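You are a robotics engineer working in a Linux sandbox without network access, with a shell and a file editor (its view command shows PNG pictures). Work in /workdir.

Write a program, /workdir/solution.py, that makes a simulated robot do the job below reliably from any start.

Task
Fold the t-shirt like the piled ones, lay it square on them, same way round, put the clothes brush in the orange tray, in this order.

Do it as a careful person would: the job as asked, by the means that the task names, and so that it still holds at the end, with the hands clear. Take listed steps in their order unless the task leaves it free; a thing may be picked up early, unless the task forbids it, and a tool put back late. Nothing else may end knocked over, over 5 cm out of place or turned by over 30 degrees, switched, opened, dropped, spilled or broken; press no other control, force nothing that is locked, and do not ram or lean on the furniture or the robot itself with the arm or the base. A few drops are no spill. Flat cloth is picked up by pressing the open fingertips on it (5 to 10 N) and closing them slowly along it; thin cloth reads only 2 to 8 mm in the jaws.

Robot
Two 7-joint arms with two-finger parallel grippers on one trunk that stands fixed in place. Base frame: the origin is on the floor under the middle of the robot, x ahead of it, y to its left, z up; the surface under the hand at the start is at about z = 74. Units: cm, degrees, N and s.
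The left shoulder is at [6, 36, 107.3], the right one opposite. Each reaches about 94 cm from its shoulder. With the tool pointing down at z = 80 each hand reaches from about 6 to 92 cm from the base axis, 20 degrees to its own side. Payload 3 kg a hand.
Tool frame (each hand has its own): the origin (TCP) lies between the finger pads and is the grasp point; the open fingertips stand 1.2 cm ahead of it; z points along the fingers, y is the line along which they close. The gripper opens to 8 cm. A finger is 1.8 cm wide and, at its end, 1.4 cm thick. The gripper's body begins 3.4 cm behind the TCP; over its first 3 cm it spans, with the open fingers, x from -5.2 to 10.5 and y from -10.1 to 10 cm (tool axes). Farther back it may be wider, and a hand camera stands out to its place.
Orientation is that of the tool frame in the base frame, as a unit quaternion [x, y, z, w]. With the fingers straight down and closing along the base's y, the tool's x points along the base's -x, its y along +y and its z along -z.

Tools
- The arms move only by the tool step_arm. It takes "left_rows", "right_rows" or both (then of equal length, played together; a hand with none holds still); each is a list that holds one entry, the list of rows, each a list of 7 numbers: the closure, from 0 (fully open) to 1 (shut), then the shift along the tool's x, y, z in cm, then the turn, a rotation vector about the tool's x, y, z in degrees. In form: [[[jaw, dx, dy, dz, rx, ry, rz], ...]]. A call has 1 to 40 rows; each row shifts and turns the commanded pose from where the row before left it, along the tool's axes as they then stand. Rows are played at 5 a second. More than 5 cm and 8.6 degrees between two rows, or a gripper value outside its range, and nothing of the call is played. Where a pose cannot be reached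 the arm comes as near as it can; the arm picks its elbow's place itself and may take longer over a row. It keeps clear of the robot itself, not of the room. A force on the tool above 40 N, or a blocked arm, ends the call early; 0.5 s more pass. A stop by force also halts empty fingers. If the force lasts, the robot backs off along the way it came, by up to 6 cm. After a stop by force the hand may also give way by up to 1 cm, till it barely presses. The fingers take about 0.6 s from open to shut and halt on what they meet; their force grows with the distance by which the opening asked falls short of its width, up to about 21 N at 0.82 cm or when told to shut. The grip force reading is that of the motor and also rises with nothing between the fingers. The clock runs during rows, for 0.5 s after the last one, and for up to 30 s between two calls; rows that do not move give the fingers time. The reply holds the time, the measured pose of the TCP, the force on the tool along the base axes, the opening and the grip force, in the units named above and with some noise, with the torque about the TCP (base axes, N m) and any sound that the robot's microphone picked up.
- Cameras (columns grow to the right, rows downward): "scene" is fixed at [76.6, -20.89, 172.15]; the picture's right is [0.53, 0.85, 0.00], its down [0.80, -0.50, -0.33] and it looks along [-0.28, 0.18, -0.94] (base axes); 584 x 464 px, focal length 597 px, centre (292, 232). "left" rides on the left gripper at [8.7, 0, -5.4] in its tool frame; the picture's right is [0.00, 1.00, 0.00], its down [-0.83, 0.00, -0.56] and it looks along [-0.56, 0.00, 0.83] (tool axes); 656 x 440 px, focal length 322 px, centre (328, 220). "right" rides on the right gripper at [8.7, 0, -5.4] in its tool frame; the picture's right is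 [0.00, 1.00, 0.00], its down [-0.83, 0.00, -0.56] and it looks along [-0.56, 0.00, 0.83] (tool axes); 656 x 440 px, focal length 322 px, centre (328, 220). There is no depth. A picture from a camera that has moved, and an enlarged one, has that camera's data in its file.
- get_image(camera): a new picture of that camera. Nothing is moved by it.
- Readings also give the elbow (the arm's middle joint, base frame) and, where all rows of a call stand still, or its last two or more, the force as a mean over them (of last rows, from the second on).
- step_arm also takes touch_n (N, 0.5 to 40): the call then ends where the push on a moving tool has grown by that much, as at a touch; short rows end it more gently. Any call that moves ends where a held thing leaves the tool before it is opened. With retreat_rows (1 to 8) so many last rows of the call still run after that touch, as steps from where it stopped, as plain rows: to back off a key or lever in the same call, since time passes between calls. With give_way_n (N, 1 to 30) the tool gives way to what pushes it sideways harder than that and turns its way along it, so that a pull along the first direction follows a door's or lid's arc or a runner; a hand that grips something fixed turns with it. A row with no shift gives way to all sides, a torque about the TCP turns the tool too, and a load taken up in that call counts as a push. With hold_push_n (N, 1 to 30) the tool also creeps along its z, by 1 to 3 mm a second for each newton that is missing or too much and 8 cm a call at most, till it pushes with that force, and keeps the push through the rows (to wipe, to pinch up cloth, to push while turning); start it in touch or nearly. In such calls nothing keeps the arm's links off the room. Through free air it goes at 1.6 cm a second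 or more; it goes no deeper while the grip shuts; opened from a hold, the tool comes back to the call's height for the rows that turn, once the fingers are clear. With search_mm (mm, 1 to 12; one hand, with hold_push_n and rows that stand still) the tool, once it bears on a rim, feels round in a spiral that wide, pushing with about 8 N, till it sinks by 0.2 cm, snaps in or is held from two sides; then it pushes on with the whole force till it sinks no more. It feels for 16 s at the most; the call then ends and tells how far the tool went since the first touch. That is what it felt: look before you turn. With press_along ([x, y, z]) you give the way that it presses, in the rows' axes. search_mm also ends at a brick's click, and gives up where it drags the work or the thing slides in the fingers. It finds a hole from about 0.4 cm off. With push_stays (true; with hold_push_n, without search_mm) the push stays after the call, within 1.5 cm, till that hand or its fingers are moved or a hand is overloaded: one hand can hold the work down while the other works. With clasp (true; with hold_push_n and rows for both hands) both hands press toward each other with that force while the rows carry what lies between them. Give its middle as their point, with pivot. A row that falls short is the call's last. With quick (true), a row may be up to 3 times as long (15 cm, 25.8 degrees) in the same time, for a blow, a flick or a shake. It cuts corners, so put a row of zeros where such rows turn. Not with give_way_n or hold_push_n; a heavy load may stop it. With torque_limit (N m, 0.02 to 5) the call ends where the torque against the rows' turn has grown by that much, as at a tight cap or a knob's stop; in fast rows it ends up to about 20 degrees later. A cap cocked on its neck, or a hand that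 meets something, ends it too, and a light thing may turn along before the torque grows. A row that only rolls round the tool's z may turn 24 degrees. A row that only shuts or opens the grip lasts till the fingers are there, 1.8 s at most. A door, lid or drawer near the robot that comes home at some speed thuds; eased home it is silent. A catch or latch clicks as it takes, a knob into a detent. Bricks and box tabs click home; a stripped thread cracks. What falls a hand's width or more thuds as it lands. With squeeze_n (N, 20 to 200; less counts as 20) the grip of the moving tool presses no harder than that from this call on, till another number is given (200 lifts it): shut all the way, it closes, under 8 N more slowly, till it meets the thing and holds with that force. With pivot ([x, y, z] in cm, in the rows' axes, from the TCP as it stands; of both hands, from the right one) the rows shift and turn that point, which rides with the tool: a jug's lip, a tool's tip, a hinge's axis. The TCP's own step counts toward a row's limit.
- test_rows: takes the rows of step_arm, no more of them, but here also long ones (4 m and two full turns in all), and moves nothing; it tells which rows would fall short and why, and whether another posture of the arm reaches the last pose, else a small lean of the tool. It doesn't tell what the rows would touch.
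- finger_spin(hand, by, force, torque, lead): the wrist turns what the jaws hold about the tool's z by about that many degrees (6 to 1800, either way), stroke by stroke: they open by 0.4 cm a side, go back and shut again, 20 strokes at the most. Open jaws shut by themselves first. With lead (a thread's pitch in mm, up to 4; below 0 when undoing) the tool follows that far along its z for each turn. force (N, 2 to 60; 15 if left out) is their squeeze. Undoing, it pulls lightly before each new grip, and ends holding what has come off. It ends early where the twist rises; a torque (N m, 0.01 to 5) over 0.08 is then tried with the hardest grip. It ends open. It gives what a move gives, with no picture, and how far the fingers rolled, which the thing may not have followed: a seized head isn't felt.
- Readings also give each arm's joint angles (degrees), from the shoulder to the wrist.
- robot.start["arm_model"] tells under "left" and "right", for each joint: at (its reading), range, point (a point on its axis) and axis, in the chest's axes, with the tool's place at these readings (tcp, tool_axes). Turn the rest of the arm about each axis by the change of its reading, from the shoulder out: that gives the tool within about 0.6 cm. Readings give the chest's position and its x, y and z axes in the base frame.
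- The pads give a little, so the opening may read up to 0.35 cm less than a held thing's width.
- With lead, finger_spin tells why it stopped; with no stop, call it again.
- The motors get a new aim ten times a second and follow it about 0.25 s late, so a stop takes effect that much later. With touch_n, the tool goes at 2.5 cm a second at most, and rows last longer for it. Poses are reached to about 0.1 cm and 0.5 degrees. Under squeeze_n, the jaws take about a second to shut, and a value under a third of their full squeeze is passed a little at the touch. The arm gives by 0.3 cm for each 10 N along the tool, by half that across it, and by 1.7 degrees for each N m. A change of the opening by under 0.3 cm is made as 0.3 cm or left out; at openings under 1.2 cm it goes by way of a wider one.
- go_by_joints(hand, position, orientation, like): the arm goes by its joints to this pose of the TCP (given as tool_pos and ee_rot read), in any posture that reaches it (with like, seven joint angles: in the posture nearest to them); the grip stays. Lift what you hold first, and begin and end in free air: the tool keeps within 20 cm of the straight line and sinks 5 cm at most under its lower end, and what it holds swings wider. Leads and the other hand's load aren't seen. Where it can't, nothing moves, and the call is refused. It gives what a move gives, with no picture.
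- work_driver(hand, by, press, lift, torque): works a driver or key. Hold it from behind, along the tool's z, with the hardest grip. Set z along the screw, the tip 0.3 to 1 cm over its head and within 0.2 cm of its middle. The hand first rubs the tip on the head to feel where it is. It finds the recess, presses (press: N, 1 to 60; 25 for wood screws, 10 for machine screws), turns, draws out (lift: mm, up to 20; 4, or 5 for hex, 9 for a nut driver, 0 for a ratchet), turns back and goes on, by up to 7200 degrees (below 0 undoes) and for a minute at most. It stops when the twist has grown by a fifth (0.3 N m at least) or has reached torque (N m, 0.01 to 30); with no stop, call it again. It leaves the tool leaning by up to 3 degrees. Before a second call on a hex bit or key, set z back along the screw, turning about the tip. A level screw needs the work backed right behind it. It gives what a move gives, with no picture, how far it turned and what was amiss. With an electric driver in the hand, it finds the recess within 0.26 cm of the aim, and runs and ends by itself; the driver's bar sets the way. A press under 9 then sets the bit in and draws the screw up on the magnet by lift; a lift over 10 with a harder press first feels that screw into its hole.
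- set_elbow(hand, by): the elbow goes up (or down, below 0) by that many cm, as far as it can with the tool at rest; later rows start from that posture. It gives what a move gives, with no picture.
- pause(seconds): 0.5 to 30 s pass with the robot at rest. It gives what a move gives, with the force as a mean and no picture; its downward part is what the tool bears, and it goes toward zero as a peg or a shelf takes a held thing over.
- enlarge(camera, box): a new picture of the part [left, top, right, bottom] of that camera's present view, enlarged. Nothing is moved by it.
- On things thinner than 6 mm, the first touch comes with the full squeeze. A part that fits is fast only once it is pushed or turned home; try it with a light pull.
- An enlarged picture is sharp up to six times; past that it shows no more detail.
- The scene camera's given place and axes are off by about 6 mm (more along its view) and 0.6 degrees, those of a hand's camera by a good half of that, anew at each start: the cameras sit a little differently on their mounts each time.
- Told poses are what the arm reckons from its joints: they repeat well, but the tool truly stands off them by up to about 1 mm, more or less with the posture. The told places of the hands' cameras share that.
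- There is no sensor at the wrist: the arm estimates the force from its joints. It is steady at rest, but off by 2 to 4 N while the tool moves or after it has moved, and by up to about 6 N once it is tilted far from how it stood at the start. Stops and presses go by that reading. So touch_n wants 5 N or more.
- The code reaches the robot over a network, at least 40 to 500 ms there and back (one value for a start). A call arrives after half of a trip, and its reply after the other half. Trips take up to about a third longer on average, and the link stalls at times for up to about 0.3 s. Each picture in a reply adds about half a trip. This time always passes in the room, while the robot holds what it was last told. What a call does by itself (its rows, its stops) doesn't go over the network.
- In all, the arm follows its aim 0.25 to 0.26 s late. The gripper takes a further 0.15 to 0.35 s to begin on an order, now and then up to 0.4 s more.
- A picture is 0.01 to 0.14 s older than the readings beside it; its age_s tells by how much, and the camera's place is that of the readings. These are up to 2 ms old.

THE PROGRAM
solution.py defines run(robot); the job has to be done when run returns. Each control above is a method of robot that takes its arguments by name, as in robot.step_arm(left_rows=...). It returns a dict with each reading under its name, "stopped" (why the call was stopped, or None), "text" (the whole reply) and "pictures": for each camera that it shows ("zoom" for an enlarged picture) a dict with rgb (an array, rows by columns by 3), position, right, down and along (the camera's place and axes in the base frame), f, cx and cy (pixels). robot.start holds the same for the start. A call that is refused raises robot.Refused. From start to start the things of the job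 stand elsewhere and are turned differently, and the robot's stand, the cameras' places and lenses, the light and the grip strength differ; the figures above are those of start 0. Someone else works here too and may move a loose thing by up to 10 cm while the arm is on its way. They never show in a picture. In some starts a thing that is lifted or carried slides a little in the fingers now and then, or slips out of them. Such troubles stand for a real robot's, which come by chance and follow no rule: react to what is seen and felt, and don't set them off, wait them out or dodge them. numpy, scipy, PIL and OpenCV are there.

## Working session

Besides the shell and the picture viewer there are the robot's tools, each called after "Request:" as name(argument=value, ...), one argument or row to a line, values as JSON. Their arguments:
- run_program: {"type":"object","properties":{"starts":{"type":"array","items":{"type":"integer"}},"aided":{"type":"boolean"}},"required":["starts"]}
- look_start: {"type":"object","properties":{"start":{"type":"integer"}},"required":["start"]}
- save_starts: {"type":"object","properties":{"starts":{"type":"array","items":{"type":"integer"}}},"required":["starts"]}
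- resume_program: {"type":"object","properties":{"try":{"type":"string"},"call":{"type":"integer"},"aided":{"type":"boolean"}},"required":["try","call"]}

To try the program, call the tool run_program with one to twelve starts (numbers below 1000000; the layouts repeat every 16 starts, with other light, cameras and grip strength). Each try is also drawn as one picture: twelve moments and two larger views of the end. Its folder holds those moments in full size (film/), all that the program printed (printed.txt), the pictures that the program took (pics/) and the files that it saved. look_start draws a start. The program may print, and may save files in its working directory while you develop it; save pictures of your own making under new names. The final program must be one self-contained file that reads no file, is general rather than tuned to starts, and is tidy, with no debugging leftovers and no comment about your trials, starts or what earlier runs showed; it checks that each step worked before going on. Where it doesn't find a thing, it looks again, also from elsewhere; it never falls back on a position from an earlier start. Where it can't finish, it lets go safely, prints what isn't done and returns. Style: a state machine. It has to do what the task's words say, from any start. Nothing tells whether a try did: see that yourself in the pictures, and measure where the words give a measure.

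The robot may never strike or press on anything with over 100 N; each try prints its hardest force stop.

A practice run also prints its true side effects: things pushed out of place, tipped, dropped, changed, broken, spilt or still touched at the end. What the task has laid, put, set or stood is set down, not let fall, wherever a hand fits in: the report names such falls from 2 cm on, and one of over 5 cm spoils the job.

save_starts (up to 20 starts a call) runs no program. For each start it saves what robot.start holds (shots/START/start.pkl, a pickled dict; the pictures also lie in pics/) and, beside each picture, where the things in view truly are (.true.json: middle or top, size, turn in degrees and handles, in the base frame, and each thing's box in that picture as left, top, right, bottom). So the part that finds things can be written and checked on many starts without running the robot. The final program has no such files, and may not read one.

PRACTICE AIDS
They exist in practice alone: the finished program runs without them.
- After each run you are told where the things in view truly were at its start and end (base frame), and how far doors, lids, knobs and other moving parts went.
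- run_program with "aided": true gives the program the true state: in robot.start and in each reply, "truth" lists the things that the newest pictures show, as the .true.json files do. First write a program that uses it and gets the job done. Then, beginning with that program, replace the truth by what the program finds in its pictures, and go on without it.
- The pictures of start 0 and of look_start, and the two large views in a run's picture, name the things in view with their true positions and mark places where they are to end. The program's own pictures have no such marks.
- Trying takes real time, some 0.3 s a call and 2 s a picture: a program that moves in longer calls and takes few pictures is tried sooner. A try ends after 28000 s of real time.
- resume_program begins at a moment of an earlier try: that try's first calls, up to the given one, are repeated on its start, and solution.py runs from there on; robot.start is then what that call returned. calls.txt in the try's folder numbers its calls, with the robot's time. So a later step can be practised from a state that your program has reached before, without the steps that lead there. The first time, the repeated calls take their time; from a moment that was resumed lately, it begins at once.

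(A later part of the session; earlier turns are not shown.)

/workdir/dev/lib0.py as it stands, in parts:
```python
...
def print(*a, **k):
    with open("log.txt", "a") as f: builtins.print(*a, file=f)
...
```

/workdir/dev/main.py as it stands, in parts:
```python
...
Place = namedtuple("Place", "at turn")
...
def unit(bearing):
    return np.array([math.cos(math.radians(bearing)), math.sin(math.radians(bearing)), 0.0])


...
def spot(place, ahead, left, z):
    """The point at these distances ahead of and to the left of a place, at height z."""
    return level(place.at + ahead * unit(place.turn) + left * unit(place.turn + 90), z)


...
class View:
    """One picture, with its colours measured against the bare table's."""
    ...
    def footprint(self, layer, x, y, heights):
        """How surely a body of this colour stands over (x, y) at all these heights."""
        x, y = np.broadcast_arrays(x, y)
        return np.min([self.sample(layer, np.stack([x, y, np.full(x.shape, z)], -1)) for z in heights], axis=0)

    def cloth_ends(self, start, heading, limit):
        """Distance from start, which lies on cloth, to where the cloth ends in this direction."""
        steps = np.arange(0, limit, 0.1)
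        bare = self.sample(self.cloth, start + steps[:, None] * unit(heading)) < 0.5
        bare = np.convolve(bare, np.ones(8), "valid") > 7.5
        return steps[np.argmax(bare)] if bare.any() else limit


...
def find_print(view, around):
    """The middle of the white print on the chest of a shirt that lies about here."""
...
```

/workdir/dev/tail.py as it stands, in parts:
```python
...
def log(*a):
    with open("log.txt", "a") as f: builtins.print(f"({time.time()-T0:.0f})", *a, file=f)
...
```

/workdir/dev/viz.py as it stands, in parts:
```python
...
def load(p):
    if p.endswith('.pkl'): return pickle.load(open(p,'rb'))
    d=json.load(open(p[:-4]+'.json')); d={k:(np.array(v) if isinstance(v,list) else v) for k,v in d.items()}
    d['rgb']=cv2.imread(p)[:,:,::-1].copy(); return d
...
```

```bash
cd /workdir/dev; cat > tab.py <<'E'
from viz import *
import main as M, re
def pr(view, around):
    c=M.find_print(view,around)
    if c is None: return None,0
    x, y = np.meshgrid(c[0]+np.arange(-9, 9, 0.1), c[1]+np.arange(-9, 9, 0.1))
    g=view.footprint(view.light[...,1],x,y,[around[2]]); w=np.clip(g-np.median(g)-0.2,0,0.3)*(np.hypot(x-c[0],y-c[1])<8.8)
    best=max(np.arange(-15,15,0.5),key=lambda a:(np.histogram(((x-c[0])*np.cos(np.radians(a))+(y-c[1])*np.sin(np.radians(a))).ravel(),np.arange(-12,12,.4),weights=w.ravel())[0]**2).sum())
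    return c,best
for r in sys.argv[1].split(','):
  for d in sorted(glob.glob(f'/workdir/runs/{int(r):03d}_*'),key=lambda d:int(d.split('start')[-1])):
    L=open(d+'/log.txt').read(); m=re.findall(r'half (\S+) pile \[(\S+), (\S+)\] (\S+)',L)
    f=sorted(glob.glob(d+'/snap_*_end_right.pkl'))
    if not m or not f: continue
    Lh,px,py,pt=map(float,m[-1]); pile=M.Place(np.array([px,py,0]),pt)
    lines=L.split('\n'); k=max(i for i,l in enumerate(lines) if '== lay_on_pile' in l)
    P=lambda l:[np.array(eval(x)) for x in re.findall(r'[lr]:(\[[^]]*\])',l)]
    b=[l for l in lines[:k] if ' l:[' in l]; l1,r1=P(b[-1]); l0,r0=P(b[-2]); w=re.findall(r'w=(\S+)',[l for l in lines[k:] if ' l:[' in l][0])
    g=load(sorted(glob.glob(d+'/snap_*grip_side_left.pkl'))[-1]); t=[t for t in g['truth'] if t['name']=='purple t-shirt'][0]
    c0,a0=pr(M.View(g),np.array([t['neck'][0]+20,10,74.9])); cx=c0[0]-22.5
    e=load(f[-1]); due=M.spot(pile,-4.9,0,81.4); c,a=pr(M.View(e),due); te=[t for t in e['truth'] if t['name']=='purple t-shirt'][0]
    rel=lambda p:np.array([(np.array(p)-pile.at)@M.unit(pt),(np.array(p)-pile.at)@M.unit(pt+90)]).round(1)
    print(d[14:].ljust(12),'L',Lh,'hem',[round(float(t['own_corners'][i][0]-cx),1) for i in (0,1)],'tilt0',a0,'drift',round(np.linalg.norm((r1-r0)[:2]),1),'gap',round(np.linalg.norm(l1-r1),1),'w',*w,'| print',rel(c)+[4.9,0],'tilt',round(a-pt,1),'neck',rel(te['neck']),'mid',rel(te['centre']),te['top_z'])
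E
python3 tab.py 47,53
```

```text
047_start0   L 35.4 hem [3.3, 3.2] tilt0 -0.5 drift 3.0 gap 25.1 w 0.54 0.68 | print [-1.   0.2] tilt -5.0 neck [14.4 -1.4] mid [-3.4 -0. ] 84.5
047_start1   L 35.4 hem [5.6, 6.5] tilt0 0.0 drift 1.2 gap 25.0 w 0.66 0.48 | print [0.2 1.2] tilt -4.8 neck [14.9 -0.6] mid [-3.2 -0.2] 85.2
047_start3   L 36.3 hem [5.7, 6.4] tilt0 0.0 drift 1.9 gap 26.1 w 0.42 0.48 | print [-0.7  1. ] tilt -2.5 neck [15.1  0.4] mid [-3.4  0.3] 84.7
047_start5   L 35.7 hem [4.9, 4.4] tilt0 -1.5 drift 1.4 gap 25.4 w 0.72 0.65 | print [ 2.1 -0.6] tilt -1.5 neck [16.7 -0.4] mid [-2.  -0.2] 84.0
047_start7   L 34.8 hem [1.9, 4.8] tilt0 0.0 drift 3.8 gap 24.6 w 0.47 0.4 | print [-5.6  0.8] tilt 10.9 neck [10.1  2.6] mid [-6.6  0.6] 83.6
047_start12  L 35.6 hem [5.9, 6.7] tilt0 1.5 drift 1.8 gap 25.3 w 0.55 0.39 | print [-1.  -0.2] tilt -2.7 neck [14.2 -0.4] mid [-5.  -1.1] 84.6
047_start13  L 36.0 hem [5.8, 4.6] tilt0 0.5 drift 2.4 gap 25.8 w 0.65 0.46 | print [0.5 0. ] tilt -2.1 neck [15.  -0.5] mid [-2.7  0.2] 83.4
053_start0   L 34.9 hem [3.2, 5.6] tilt0 0.0 drift 4.1 gap 24.8 w 0.65 0.51 | print [-2.1  0.3] tilt -5.6 neck [13.6 -1.6] mid [-3.3  0.7] 83.7
053_start1   L 36.7 hem [6.8, 5.1] tilt0 1.5 drift 1.1 gap 26.4 w 0.44 0.51 | print [2.  1.7] tilt -0.2 neck [16.8  1.8] mid [-1.6  0.1] 85.0
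053_start2   L 36.6 hem [7.8, 7.0] tilt0 0.0 drift 1.7 gap 26.3 w 0.67 0.46 | print [1.6 0.7] tilt 1.1 neck [17.1  1.8] mid [-2.4 -0.5] 84.1
053_start3   L 35.6 hem [7.4, 5.7] tilt0 -0.5 drift 2.4 gap 25.5 w 0.45 0.48 | print [ 0.3 -0.1] tilt -1.0 neck [16.  -0.5] mid [-1.8 -0. ] 84.2
053_start4   L 36.8 hem [6.8, 8.2] tilt0 -2.0 drift 2.1 gap 26.5 w 0.46 0.43 | print [ 2.  -0.7] tilt -3.4 neck [17.2 -1.4] mid [-2.2 -0.5] 84.2
053_start5   L 36.2 hem [5.4, 3.6] tilt0 0.5 drift 1.6 gap 25.8 w 0.65 0.61 | print [ 0.6 -0.2] tilt 0.4 neck [15.5  0.7] mid [-3.2 -0.7] 84.0
053_start7   L 37.0 hem [6.6, 6.5] tilt0 0.0 drift 1.4 gap 26.8 w 0.38 0.44 | print [1.6 0.9] tilt 0.9 neck [17.1  0.6] mid [-2.6 -0.8] 84.1
053_start8   L 37.3 hem [8.4, 8.1] tilt0 1.0 drift 1.1 gap 27.2 w 0.31 0.51 | print [3.7 0.4] tilt 1.9 neck [18.3  2.1] mid [-0.9 -0.1] 84.2
053_start11  L 36.3 hem [6.3, 8.3] tilt0 0.5 drift 1.6 gap 26.1 w 0.61 0.43 | print [1.  1.2] tilt -0.1 neck [15.9  0.8] mid [-2.7 -0.3] 84.2
053_start12  L 37.2 hem [7.3, 7.9] tilt0 -1.5 drift 1.9 gap 27.1 w 0.43 0.39 | print [ 0.7 -1.2] tilt -0.6 neck [16.5 -0.1] mid [-3.3 -0.2] 84.3
053_start13  L 37.4 hem [7.9, 6.9] tilt0 0.0 drift 1.3 gap 27.2 w 0.42 0.49 | print [3.3 0.6] tilt 0.3 neck [17.5  2.1] mid [-1.8 -0.2] 84.5
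053_start14  L 37.6 hem [8.4, 10.6] tilt0 0.0 drift 1.9 gap 27.4 w 0.59 0.44 | print [0.7 0.5] tilt -6.4 neck [16.2 -0.8] mid [-6.8 -1.2] 84.3
```

```bash
cd /workdir/dev; python3 - <<'E'
s=open('tab.py').read()
i=s.index("    print(d[14:]")
s=s[:i]+'''    v=M.View(e); ex=lambda sd:[11+v.cloth_ends(M.spot(pile,al,sd*11,81.3),pt+sd*90,10) for al in np.arange(-15,13.1,1)]
    le,ri=ex(1),ex(-1); fo=[12+v.cloth_ends(M.spot(pile,-12,ac,81.3),pt+180,12) for ac in range(-12,13)]; co=[12+v.cloth_ends(M.spot(pile,12,ac,80.3),pt,12) for ac in range(-13,14)]
    F=lambda *a:'/'.join(f'{x:.1f}' for x in a)
    print(d[14:].replace('start','').ljust(7),'L',Lh,'hem',F(*[t['own_corners'][i][0]-cx for i in (0,1)]),'dr',F(np.linalg.norm((r1-r0)[:2])),'| print',F(*(rel(c)+[4.9,0])),'tilt',F(a-pt),'neck',F(*rel(te['neck'])),'mid',F(rel(te['centre'])[0]),'top',te['top_z'],'| le',F(np.median(le),max(le)),'ri',F(np.median(ri),max(ri)),'fo',F(np.median(fo),max(fo)),'co',F(max(co)))
'''
open('tab.py','w').write(s)
E
python3 tab.py 53
```

```text
053_0   L 34.9 hem 3.2/5.6 dr 4.1 | print -2.1/0.3 tilt -5.6 neck 13.6/-1.6 mid -3.3 top 83.7 | le 15.9/16.5 ri 14.1/14.5 fo 19.4/21.0 co 16.7
053_1   L 36.7 hem 6.8/5.1 dr 1.1 | print 2.0/1.7 tilt -0.2 neck 16.8/1.8 mid -1.6 top 85.0 | le 15.0/15.6 ri 15.4/15.8 fo 17.5/17.6 co 19.0
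053_2   L 36.6 hem 7.8/7.0 dr 1.7 | print 1.6/0.7 tilt 1.1 neck 17.1/1.8 mid -2.4 top 84.1 | le 14.6/14.9 ri 14.9/15.0 fo 17.6/18.5 co 18.8
053_3   L 35.6 hem 7.4/5.7 dr 2.4 | print 0.3/-0.1 tilt -1.0 neck 16.0/-0.5 mid -1.8 top 84.2 | le 15.6/16.1 ri 14.6/14.8 fo 17.9/18.3 co 17.0
053_4   L 36.8 hem 6.8/8.2 dr 2.1 | print 2.0/-0.7 tilt -3.4 neck 17.2/-1.4 mid -2.2 top 84.2 | le 15.2/15.8 ri 15.2/15.3 fo 17.5/17.6 co 18.7
053_5   L 36.2 hem 5.4/3.6 dr 1.6 | print 0.6/-0.2 tilt 0.4 neck 15.5/0.7 mid -3.2 top 84.0 | le 14.1/14.9 ri 15.1/15.2 fo 18.0/18.6 co 17.4
053_7   L 37.0 hem 6.6/6.5 dr 1.4 | print 1.6/0.9 tilt 0.9 neck 17.1/0.6 mid -2.6 top 84.1 | le 14.6/15.2 ri 14.8/15.1 fo 18.0/18.4 co 18.6
053_8   L 37.3 hem 8.4/8.1 dr 1.1 | print 3.7/0.4 tilt 1.9 neck 18.3/2.1 mid -0.9 top 84.2 | le 14.3/15.0 ri 13.1/13.2 fo 17.5/17.6 co 19.8
053_11  L 36.3 hem 6.3/8.3 dr 1.6 | print 1.0/1.2 tilt -0.1 neck 15.9/0.8 mid -2.7 top 84.2 | le 15.1/15.8 ri 15.2/15.3 fo 17.7/18.7 co 17.8
053_12  L 37.2 hem 7.3/7.9 dr 1.9 | print 0.7/-1.2 tilt -0.6 neck 16.5/-0.1 mid -3.3 top 84.3 | le 14.8/15.4 ri 14.4/14.9 fo 18.8/19.4 co 18.3
053_13  L 37.4 hem 7.9/6.9 dr 1.3 | print 3.3/0.6 tilt 0.3 neck 17.5/2.1 mid -1.8 top 84.5 | le 15.4/15.8 ri 15.2/15.8 fo 17.5/18.0 co 19.0
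053_14  L 37.6 hem 8.4/10.6 dr 1.9 | print 0.7/0.5 tilt -6.4 neck 16.2/-0.8 mid -6.8 top 84.3 | le 14.9/15.5 ri 14.8/14.9 fo 20.8/21.2 co 17.6
```

```bash
cd /workdir; wc -l dev/main.py; sed -n 1,420p dev/main.py
```

```text
855 dev/main.py
"""Fold the t-shirt, lay it square on the pile, then put the clothes brush in the tray.

The shirt is lifted by its shoulders and laid down folded in half. Both hands then take it
along one side fold and lay it on the pile in a to-and-fro sweep that turns both sides
under. The left arm cannot reach the pile, so the pile is slid near for this and slid
back afterwards. Units are cm, degrees and N, in the base frame.
"""
import math
import re
from collections import Counter, namedtuple

import cv2
import numpy as np
from scipy.ndimage import map_coordinates
from scipy.optimize import minimize
from scipy.spatial.transform import Rotation

HANDS = ("left", "right")
SHOULDER = {"left": np.array([6.0, 36.0, 107.3]), "right": np.array([6.0, -36.0, 107.3])}
REST = {"left": np.array([46.0, 36.0, 106.0]), "right": np.array([46.0, -40.0, 106.0])}
REST_POSTURE = [0, -18, 0, 140, 0, 58, 0]
CAMERA_MOUNT = np.array([8.7, 0.0, -5.4])
SPAN_MIN, SPAN_MAX = 27.0, 69.0
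TABLE = 74.0

# Half of the flat shirt's top edge, as (depth behind the collar's points, distance from the middle).
SEAM = np.array([(2.6, 0), (2.4, 3), (2.0, 5), (1.3, 6.5), (0, 7.8), (1.7, 9), (2.3, 10),
                 (4.0, 14), (5.7, 18), (6.6, 20), (7.85, 22)])
SHIRT_LENGTH = 68.5
SHIRT_HALF_WIDTH = 24.5
# Half of a piled shirt's outline, as (distance toward the collar, distance from the middle).
PILED = np.array([(-18.2, 0), (-18.2, 5), (-17.6, 12.5), (-16.5, 13.7), (13.5, 13.8), (14.7, 13),
                  (15.3, 10), (17.1, 7), (15.9, 4), (15.7, 0)])
FOLDED_LENGTH, FOLDED_WIDTH = 36.3, 28.6
PILE_LENGTH = 37.2
PRINT_DEPTH = 22.5
PILE_TOP = TABLE + 5.9
BRUSH_SIZE = (11.0, 3.8, 3.6)
TRAY_SIZE = (18.0, 11.0, 3.5)

SHOULDER_GRIP = (9.1, 22.0)
SIDE_FOLD = 13.0
HEM_LANDING, HEM_DRAG = 5.5, 16.0
SEAM_GRIP = (4.0, 8.0)
FOLD_GRIP = (2.4, 6.0)
STRETCH, SPREAD = 1.0, 4.0
# The sweep over the pile: shift toward its collars, distance from its right side, height over it,
# turn of the held edge, and the lean of the left and right tools.
SWEEP = [(2.6, 23, 50, -30, 25, 0), (2.6, 12, 37, -3, 45, 0), (2.6, 2, 26.5, 0, 50, 10), (2.2, 9, 21, 0, 45, 20),
         (1.4, 17.5, 12.5, -1, 40, 30), (0.6, 24.5, 6, -2.5, 40, 40), (0.3, 26.5, 3.5, -2.5, 40, 40)]
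STATION_TURN, STATION_X = -2.0, 56.0

Place = namedtuple("Place", "at turn")
HalfFold = namedtuple("HalfFold", "seam_end fold_end length")


class Trouble(Exception):
    """A step that cannot be completed."""


# ---------------------------------------------------------------- geometry

def unit(bearing):
    return np.array([math.cos(math.radians(bearing)), math.sin(math.radians(bearing)), 0.0])


def bearing_of(vector):
    return math.degrees(math.atan2(vector[1], vector[0]))


def wrap(angle, period=360.0):
    return (angle + period / 2) % period - period / 2


def level(point, z):
    return np.array([point[0], point[1], z], float)


def apart(a, b):
    return math.hypot(a[0] - b[0], a[1] - b[1])


def spot(place, ahead, left, z):
    """The point at these distances ahead of and to the left of a place, at height z."""
    return level(place.at + ahead * unit(place.turn) + left * unit(place.turn + 90), z)


def leaning(toward, by):
    """The turn that leans the fingertips of a hanging tool toward a bearing."""
    return Rotation.from_rotvec(unit(toward - 90) * math.radians(by))


def tool(yaw, lean=0.0, toward=None):
    """A hanging tool. At yaw 0 it closes along y and has its camera on the robot's side."""
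    hanging = Rotation.from_euler("yz", [180, yaw], degrees=True)
    return leaning(yaw if toward is None else toward, lean) * hanging


def arm_span(hand, point, turn):
    """How far the arm has to stretch from shoulder to wrist for this pose."""
    axis = turn.apply([0, 0, 1])
    wrist = point - 20.7 * axis - SHOULDER[hand]
    along = wrist @ axis
    return math.hypot(along, math.sqrt(max(wrist @ wrist - along ** 2, 0)) - 8.8)


def within_reach(hand, point, turn):
    """The pose, with the tool leaned just enough for the arm to take it."""
    outward = bearing_of(point - SHOULDER[hand])
    if arm_span(hand, point, turn) < SPAN_MIN:
        turns = [turn * Rotation.from_euler("y", by, degrees=True) for by in range(26)]
    else:
        turns = [leaning(outward, by) * turn for by in range(70)]
    for candidate in turns:
        if SPAN_MIN <= arm_span(hand, point, candidate) <= SPAN_MAX:
            return point, candidate
    return point, turns[-1]


def viewpoint(hand, target, height, yaw):
    """A pose whose camera sees the target clear of the fingers, from as steeply above as can be."""
    for back in range(3, 70, 2):
        turn = tool(yaw, math.degrees(math.atan2(back, height)) - 23)
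        point = target + [0, 0, height] - back * unit(yaw) - turn.apply(CAMERA_MOUNT)
        if arm_span(hand, point, turn) < SPAN_MAX - 2:
            break
    return point, turn


# ---------------------------------------------------------------- vision

def solid(mask):
    """The patches of a mask, each filled out to its convex hull."""
    mask = cv2.morphologyEx(mask.astype(np.uint8), cv2.MORPH_CLOSE, np.ones((3, 3)))
    filled = np.zeros(mask.shape, np.float32)
    for contour in cv2.findContours(mask, cv2.RETR_EXTERNAL, cv2.CHAIN_APPROX_SIMPLE)[0]:
        cv2.fillConvexPoly(filled, cv2.convexHull(contour), 1.0)
    return filled


class View:
    """One picture, with its colours measured against the bare table's."""

    def __init__(self, picture):
        self.picture = picture
        self.light = np.log(cv2.GaussianBlur(picture["rgb"].astype(np.float32), (0, 0), 0.8) + 8)
        green = self.light[..., 1]
        red, blue = self.light[..., 0] - green, self.light[..., 2] - green
        plain = (red + blue < 0.22) & (np.abs(red - blue) < 0.45)
        if plain.any():
            plain &= green >= np.median(green[plain])
            red, blue = red - np.median(red[plain]), blue - np.median(blue[plain])
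        purple = np.where(blue > 0.03, red + blue, 0)
        full = np.median(purple[purple > 0.25]) if (purple > 0.25).any() else 1.0
        self.cloth = np.clip((purple / full - 0.2) / 0.6, 0, 1)
        orange = (red > 0.36) & (blue < -0.2)
        fringe = cv2.dilate(orange.astype(np.uint8), np.ones((5, 5))) > 0
        self.orange = solid(orange)
        self.wood = solid((red > 0.02) & (blue < -0.14) & (red + blue < 0) & ~fringe)

    def sample(self, layer, points):
        """The layer's values where these points of the room appear; 0 outside the picture."""
        camera = self.picture
        rays = np.asarray(points, float) - camera["position"]
        scale = camera["f"] / np.maximum(rays @ camera["along"], 1e-3)
        column = camera["cx"] - 0.5 + scale * (rays @ camera["right"])
        row = camera["cy"] - 0.5 + scale * (rays @ camera["down"])
        return map_coordinates(layer, [row, column], order=1)

    def footprint(self, layer, x, y, heights):
        """How surely a body of this colour stands over (x, y) at all these heights."""
        x, y = np.broadcast_arrays(x, y)
        return np.min([self.sample(layer, np.stack([x, y, np.full(x.shape, z)], -1)) for z in heights], axis=0)

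    def cloth_ends(self, start, heading, limit):
        """Distance from start, which lies on cloth, to where the cloth ends in this direction."""
        steps = np.arange(0, limit, 0.1)
        bare = self.sample(self.cloth, start + steps[:, None] * unit(heading)) < 0.5
        bare = np.convolve(bare, np.ones(8), "valid") > 7.5
        return steps[np.argmax(bare)] if bare.any() else limit


def fit_outline(view, half, heights, around, within, turns):
    """The place where a mirrored outline best parts cloth from table, and how well it does (0 to 1)."""
    line = np.vstack([half[:0:-1] * [1, -1], half]) @ [1, 1j]
    run_up = np.r_[0, np.cumsum(np.abs(np.diff(line)))]
    line = np.interp(np.arange(0, run_up[-1], 0.8), run_up, line)
    inward = -1j * np.diff(line) / np.abs(np.diff(line))
    line = (line[1:] + line[:-1]) / 2

    def score(x, y, turn, gap, every=1):
        sides = np.array([line + gap * inward, line - gap * inward])[:, ::every]
        points = np.asarray(x + 1j * y)[..., None, None] + sides * np.exp(1j * math.radians(turn))
        cloth = view.footprint(view.cloth, points.real, points.imag, heights).mean(-1)
        return cloth[..., 0] - cloth[..., 1]

    x, y = np.meshgrid(*[np.arange(c - within, c + within + 0.1) for c in around[:2]])
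    coarse = np.array([score(x, y, turn, 1.3, 3) for turn in turns])
    k, i, j = np.unravel_index(coarse.argmax(), coarse.shape)
    best = np.array([x[i, j], y[i, j], turns[k]], float)
    best = minimize(lambda p: -sum(score(*p, gap) for gap in (0.15, 0.4, 0.8, 1.3)), best, method="Nelder-Mead",
                    options={"initial_simplex": best + np.vstack([np.zeros(3), np.diag([0.8, 0.8, 3.0])]),
                             "xatol": 0.02, "fatol": 0.002}).x
    return Place(level(best, 0), best[2]), float(score(*best, 1.0))


def find_collar(view, around, within):
    """The middle between the collar's points of the loose shirt, turned toward its hem."""
    place, quality = fit_outline(view, SEAM, [TABLE + 0.25], around, within, np.arange(-36, 37, 4))
    return place if quality > 0.8 else None


def find_pile(view, around, within, top=PILE_TOP - 0.6, least=0.6):
    """The pile's middle, turned toward its collars."""
    place, quality = fit_outline(view, PILED, [TABLE + 1, top], around, within, np.arange(-36, 37, 4))
    return place if quality > least else None


def find_print(view, around):
    """The middle of the white print on the chest of a shirt that lies about here."""
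    x, y = np.meshgrid(around[0] + np.arange(-18, 18, 0.2), around[1] + np.arange(-18, 18, 0.2))
    green, cloth = (view.footprint(layer, x, y, [around[2]]) for layer in (view.light[..., 1], view.cloth))
    if (cloth > 0.6).mean() < 0.2:
        return None
    shirt = cv2.morphologyEx((cloth > 0.6).astype(np.uint8), cv2.MORPH_CLOSE, np.ones((15, 15)))
    white = np.clip(green - np.median(green[cloth > 0.6]) - 0.2, 0, 0.3) * (cloth < 0.8)
    white *= cv2.erode(shirt, np.ones((7, 7)))
    middle = around
    for _ in range(6):
        weight = white * (np.hypot(x - middle[0], y - middle[1]) < 9)
        if weight.sum() < 25:
            return None
        middle = np.array([np.average(x, weights=weight), np.average(y, weights=weight), 0])
    return middle


def find_half_fold(view, around):
    """The shirt folded in half, with both ends of the line where its right side is to be turned under."""
    mark = find_print(view, level(around + [PRINT_DEPTH, 0, 0], TABLE + 0.9))
    if mark is None:
        return None
    collar = Place(mark - [PRINT_DEPTH, 0, 0], 0.0)
    seam = np.interp(SIDE_FOLD, SEAM[:, 1], SEAM[:, 0])
    length = 29 + view.cloth_ends(spot(collar, 29, -SIDE_FOLD, TABLE + 1.2), 0, 18)
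    side = 15 + view.cloth_ends(spot(collar, length - 3.5, -15, TABLE + 0.8), -90, 16)
    seam_end = spot(collar, seam, -SIDE_FOLD, 0)
    fold_end = spot(collar, length, -SIDE_FOLD - np.clip(side - SHIRT_HALF_WIDTH, -3, 3), 0)
    return HalfFold(seam_end, fold_end, apart(seam_end, fold_end) + seam)


def find_box(view, layer, heights, size, slack):
    """The place of the patch of this colour, seen whole, that best fits a length and width."""
    cell = 0.2
    y, x = np.meshgrid(np.arange(-40, 80, cell), np.arange(12, 100, cell))
    mask = (view.footprint(layer, x, y, heights) > 0.5).astype(np.uint8)
    disc = cv2.getStructuringElement(cv2.MORPH_ELLIPSE, (5, 5))
    mask = cv2.morphologyEx(mask, cv2.MORPH_OPEN, disc)
    seen = (view.footprint(np.ones_like(layer), x, y, heights) > 0.5).astype(np.uint8)
    seen = cv2.erode(seen, disc, borderValue=0)
    best, least = None, slack
    for contour in cv2.findContours(mask, cv2.RETR_EXTERNAL, cv2.CHAIN_APPROX_NONE)[0]:
        corners = cv2.boxPoints(cv2.minAreaRect(contour))[:, ::-1] * cell + [x[0, 0], y[0, 0]]
        short, long = sorted(np.diff(corners[:3], axis=0), key=np.linalg.norm)
        misfit = max(abs(np.linalg.norm(long) - size[0]), abs(np.linalg.norm(short) - size[1]))
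        if misfit < least and seen[contour[:, 0, 1], contour[:, 0, 0]].all():
            best, least = Place(level(corners.mean(0), 0), wrap(bearing_of(long), 180)), misfit
    return best


def find_brush(view, foot=TABLE):
    return find_box(view, view.wood, [foot + 2.2, foot + BRUSH_SIZE[2] - 0.2], BRUSH_SIZE, 2.6)


def find_tray(view):
    return find_box(view, view.orange, [TABLE + 1.5, TABLE + TRAY_SIZE[2]], TRAY_SIZE, 3.0)


def find_table_edge(view, collar):
    """The x of the table's near edge: the first straight line between the collar and the robot."""
    x, y = np.meshgrid(collar.at[0] - np.arange(0.5, 10, 0.1), collar.at[1] + np.arange(-24, 25.0))
    strip = np.array([view.footprint(view.light[..., c], x, y, [TABLE]) for c in range(3)])
    step = np.abs(np.median(strip[..., 6:] - strip[..., :-6], axis=1)).sum(0)
    if step.max() < 0.06:
        return collar.at[0] - 1
    first = np.argmax(step > 0.06)
    return x[0, first + np.argmax(step[first:first + 8]) + 3]


def overhang(view, pile):
    """How far the cloth seen from above reaches past the pile's sides and ends."""
    top = PILE_TOP + 1.5
    probes = [(spot(pile, along, side * 11, top), pile.turn + side * 90, FOLDED_WIDTH / 2 - 11)
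              for side in (1, -1) for along in range(-16, 17, 2)]
    probes += [(spot(pile, end * 12, across, top), pile.turn + 90 - end * 90, 6.6)
               for end in (1, -1) for across in range(-12, 13, 2)]
    return max(view.cloth_ends(start, heading, 20) - inside for start, heading, inside in probes)


# ---------------------------------------------------------------- motion

class Arms:
    """Both arms, driven through way points given as (position, orientation) in the base frame."""

    def __init__(self, robot):
        self.robot, self.now = robot, robot.start
        self.closure = dict.fromkeys(HANDS, 0.0)

    def at(self, hand):
        return np.array(self.now[hand + "_tool_pos"], float)

    def turn(self, hand):
        return Rotation.from_quat(self.now[hand + "_ee_rot"])

    def width(self, hand):
        return self.now[hand + "_grip_width"]

    def rows(self, ways, step):
        """Rows through the way points for each hand, and the way point that each row leads to."""
        last = {hand: (self.at(hand), self.turn(hand)) for hand in ways}
        rows, leads_to = {hand: [] for hand in ways}, []
        for index, goals in enumerate(zip(*ways.values())):
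            legs = {hand: (goal[0] - last[hand][0], (last[hand][1].inv() * goal[1]).as_rotvec(degrees=True))
                    for hand, goal in zip(ways, goals)}
            count = max(math.ceil(max(np.linalg.norm(shift) / step, np.linalg.norm(spin) / 8.4, 1))
                        for shift, spin in legs.values())
            for hand, (shift, spin) in legs.items():
                for k in range(count):
                    axes = last[hand][1] * Rotation.from_rotvec(spin * k / count, degrees=True)
                    rows[hand].append([self.closure[hand], *(axes.inv().apply(shift) / count).tolist(),
                                       *(spin / count).tolist()])
            last = dict(zip(ways, goals))
            leads_to += [index] * count
        return rows, leads_to

    def move(self, step=4.9, touch=None, **ways):
        """Go through the way points at `step` cm a row. Tells whether the last one was reached unhindered."""
        options = {"touch_n": touch} if touch else {}
        for _ in range(12):
            rows, leads_to = self.rows(ways, step)
            self.now = self.robot.step_arm(**{hand + "_rows": [r[:40]] for hand, r in rows.items()}, **options)
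            if self.now["stopped"]:
                return False
            short = re.search(r"out of reach[^\n]*?row (\d+)", self.now["text"])
            played = int(short.group(1)) if short else 40
            if played >= len(leads_to) or short and leads_to[played - 1] == leads_to[-1]:
                break
            going_on = leads_to[played] if not short else min(leads_to[played - 1] + 1, leads_to[-1])
            ways = {hand: way[going_on:] for hand, way in ways.items()}
        return all(np.linalg.norm(self.at(hand) - way[-1][0]) < 1.5 for hand, way in ways.items())

    def must_move(self, step=4.9, **ways):
        if not self.move(step, **ways):
            raise Trouble(self.now["stopped"] or "a pose was out of reach")

    def shift(self, step=4.9, **offsets):
        """Move by a list of offsets from the present position, without turning."""
        return self.move(step, **{hand: [(self.at(hand) + offset, self.turn(hand)) for offset in way]
                                  for hand, way in offsets.items()})

    def set_opening(self, **openings):
        """The opening that the fingers take with the next move."""
        self.closure.update({hand: 1 - opening / 8 for hand, opening in openings.items()})

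    def grip(self, **openings):
        self.set_opening(**openings)
        self.now = self.robot.step_arm(**{hand + "_rows": [[[self.closure[hand]] + [0] * 6]] for hand in openings})

    def lower(self, **poses):
        """Bring the fingertips down to these poses, slowly at the last."""
        self.must_move(3, **{hand: [(level(point, TABLE + 3.4), turn)] for hand, (point, turn) in poses.items()})
        self.move(0.5, **{hand: [pose] for hand, pose in poses.items()})

    def pinch(self, drifts, **options):
        """Shut the fingertips slowly along the cloth that they press on, each hand drifting by a vector."""
        rows = {}
        for hand, drift in drifts.items():
            shift = (self.turn(hand).inv().apply(drift) / 8).tolist()
            closing = np.linspace(self.closure[hand], 1, 9).tolist()
            rows[hand + "_rows"] = [[[closing[0]] + [0] * 6] + [[c, *shift, 0, 0, 0] for c in closing[1:]]
                                    + [[1] + [0] * 6]]
            self.closure[hand] = 1.0
        self.now = self.robot.step_arm(**rows, **options)

    def rise(self, *hands, z=TABLE + 24):
        low = {hand: [[0, 0, z - self.at(hand)[2]]] for hand in hands if self.at(hand)[2] < z - 1}
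        if low:
            self.shift(**low)

    def rest(self, *hands):
        """Bring empty hands up and out of the way, open and in the arms' plain posture."""
        self.rise(*hands)
        for hand in hands:
            try:
                self.now = self.robot.go_by_joints(hand=hand, position=REST[hand].tolist(),
                                                   orientation=[0, 1, 0, 0], like=REST_POSTURE)
            except self.robot.Refused:
                self.move(**{hand: [(REST[hand], tool(0))]})

    def picture(self, hand):
        return View(self.robot.get_image(camera=hand)["pictures"][hand])

    def look(self, hand, target, height=52, yaw=0):
        self.rise(hand)
        self.set_opening(**{hand: 8})
        self.move(**{hand: [viewpoint(hand, target, height, yaw)]})
        return self.picture(hand)

    def search(self, hand, what, find, target, yaw=0):
        """Look for a thing at the target, then from other places around it."""
        for offset in ((0, 0, 0), (-9, 0, 3), (6, -12, 3), (6, 12, 3), (14, 0, 0)):
            found = find(self.look(hand, target + offset, yaw=yaw))
            if found is not None:
                return found
        raise Trouble(f"the {what} was not found")


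# ---------------------------------------------------------------- the job

class Job:
    """The state machine. Each state does one step, checks it and returns the state to go on with."""
```

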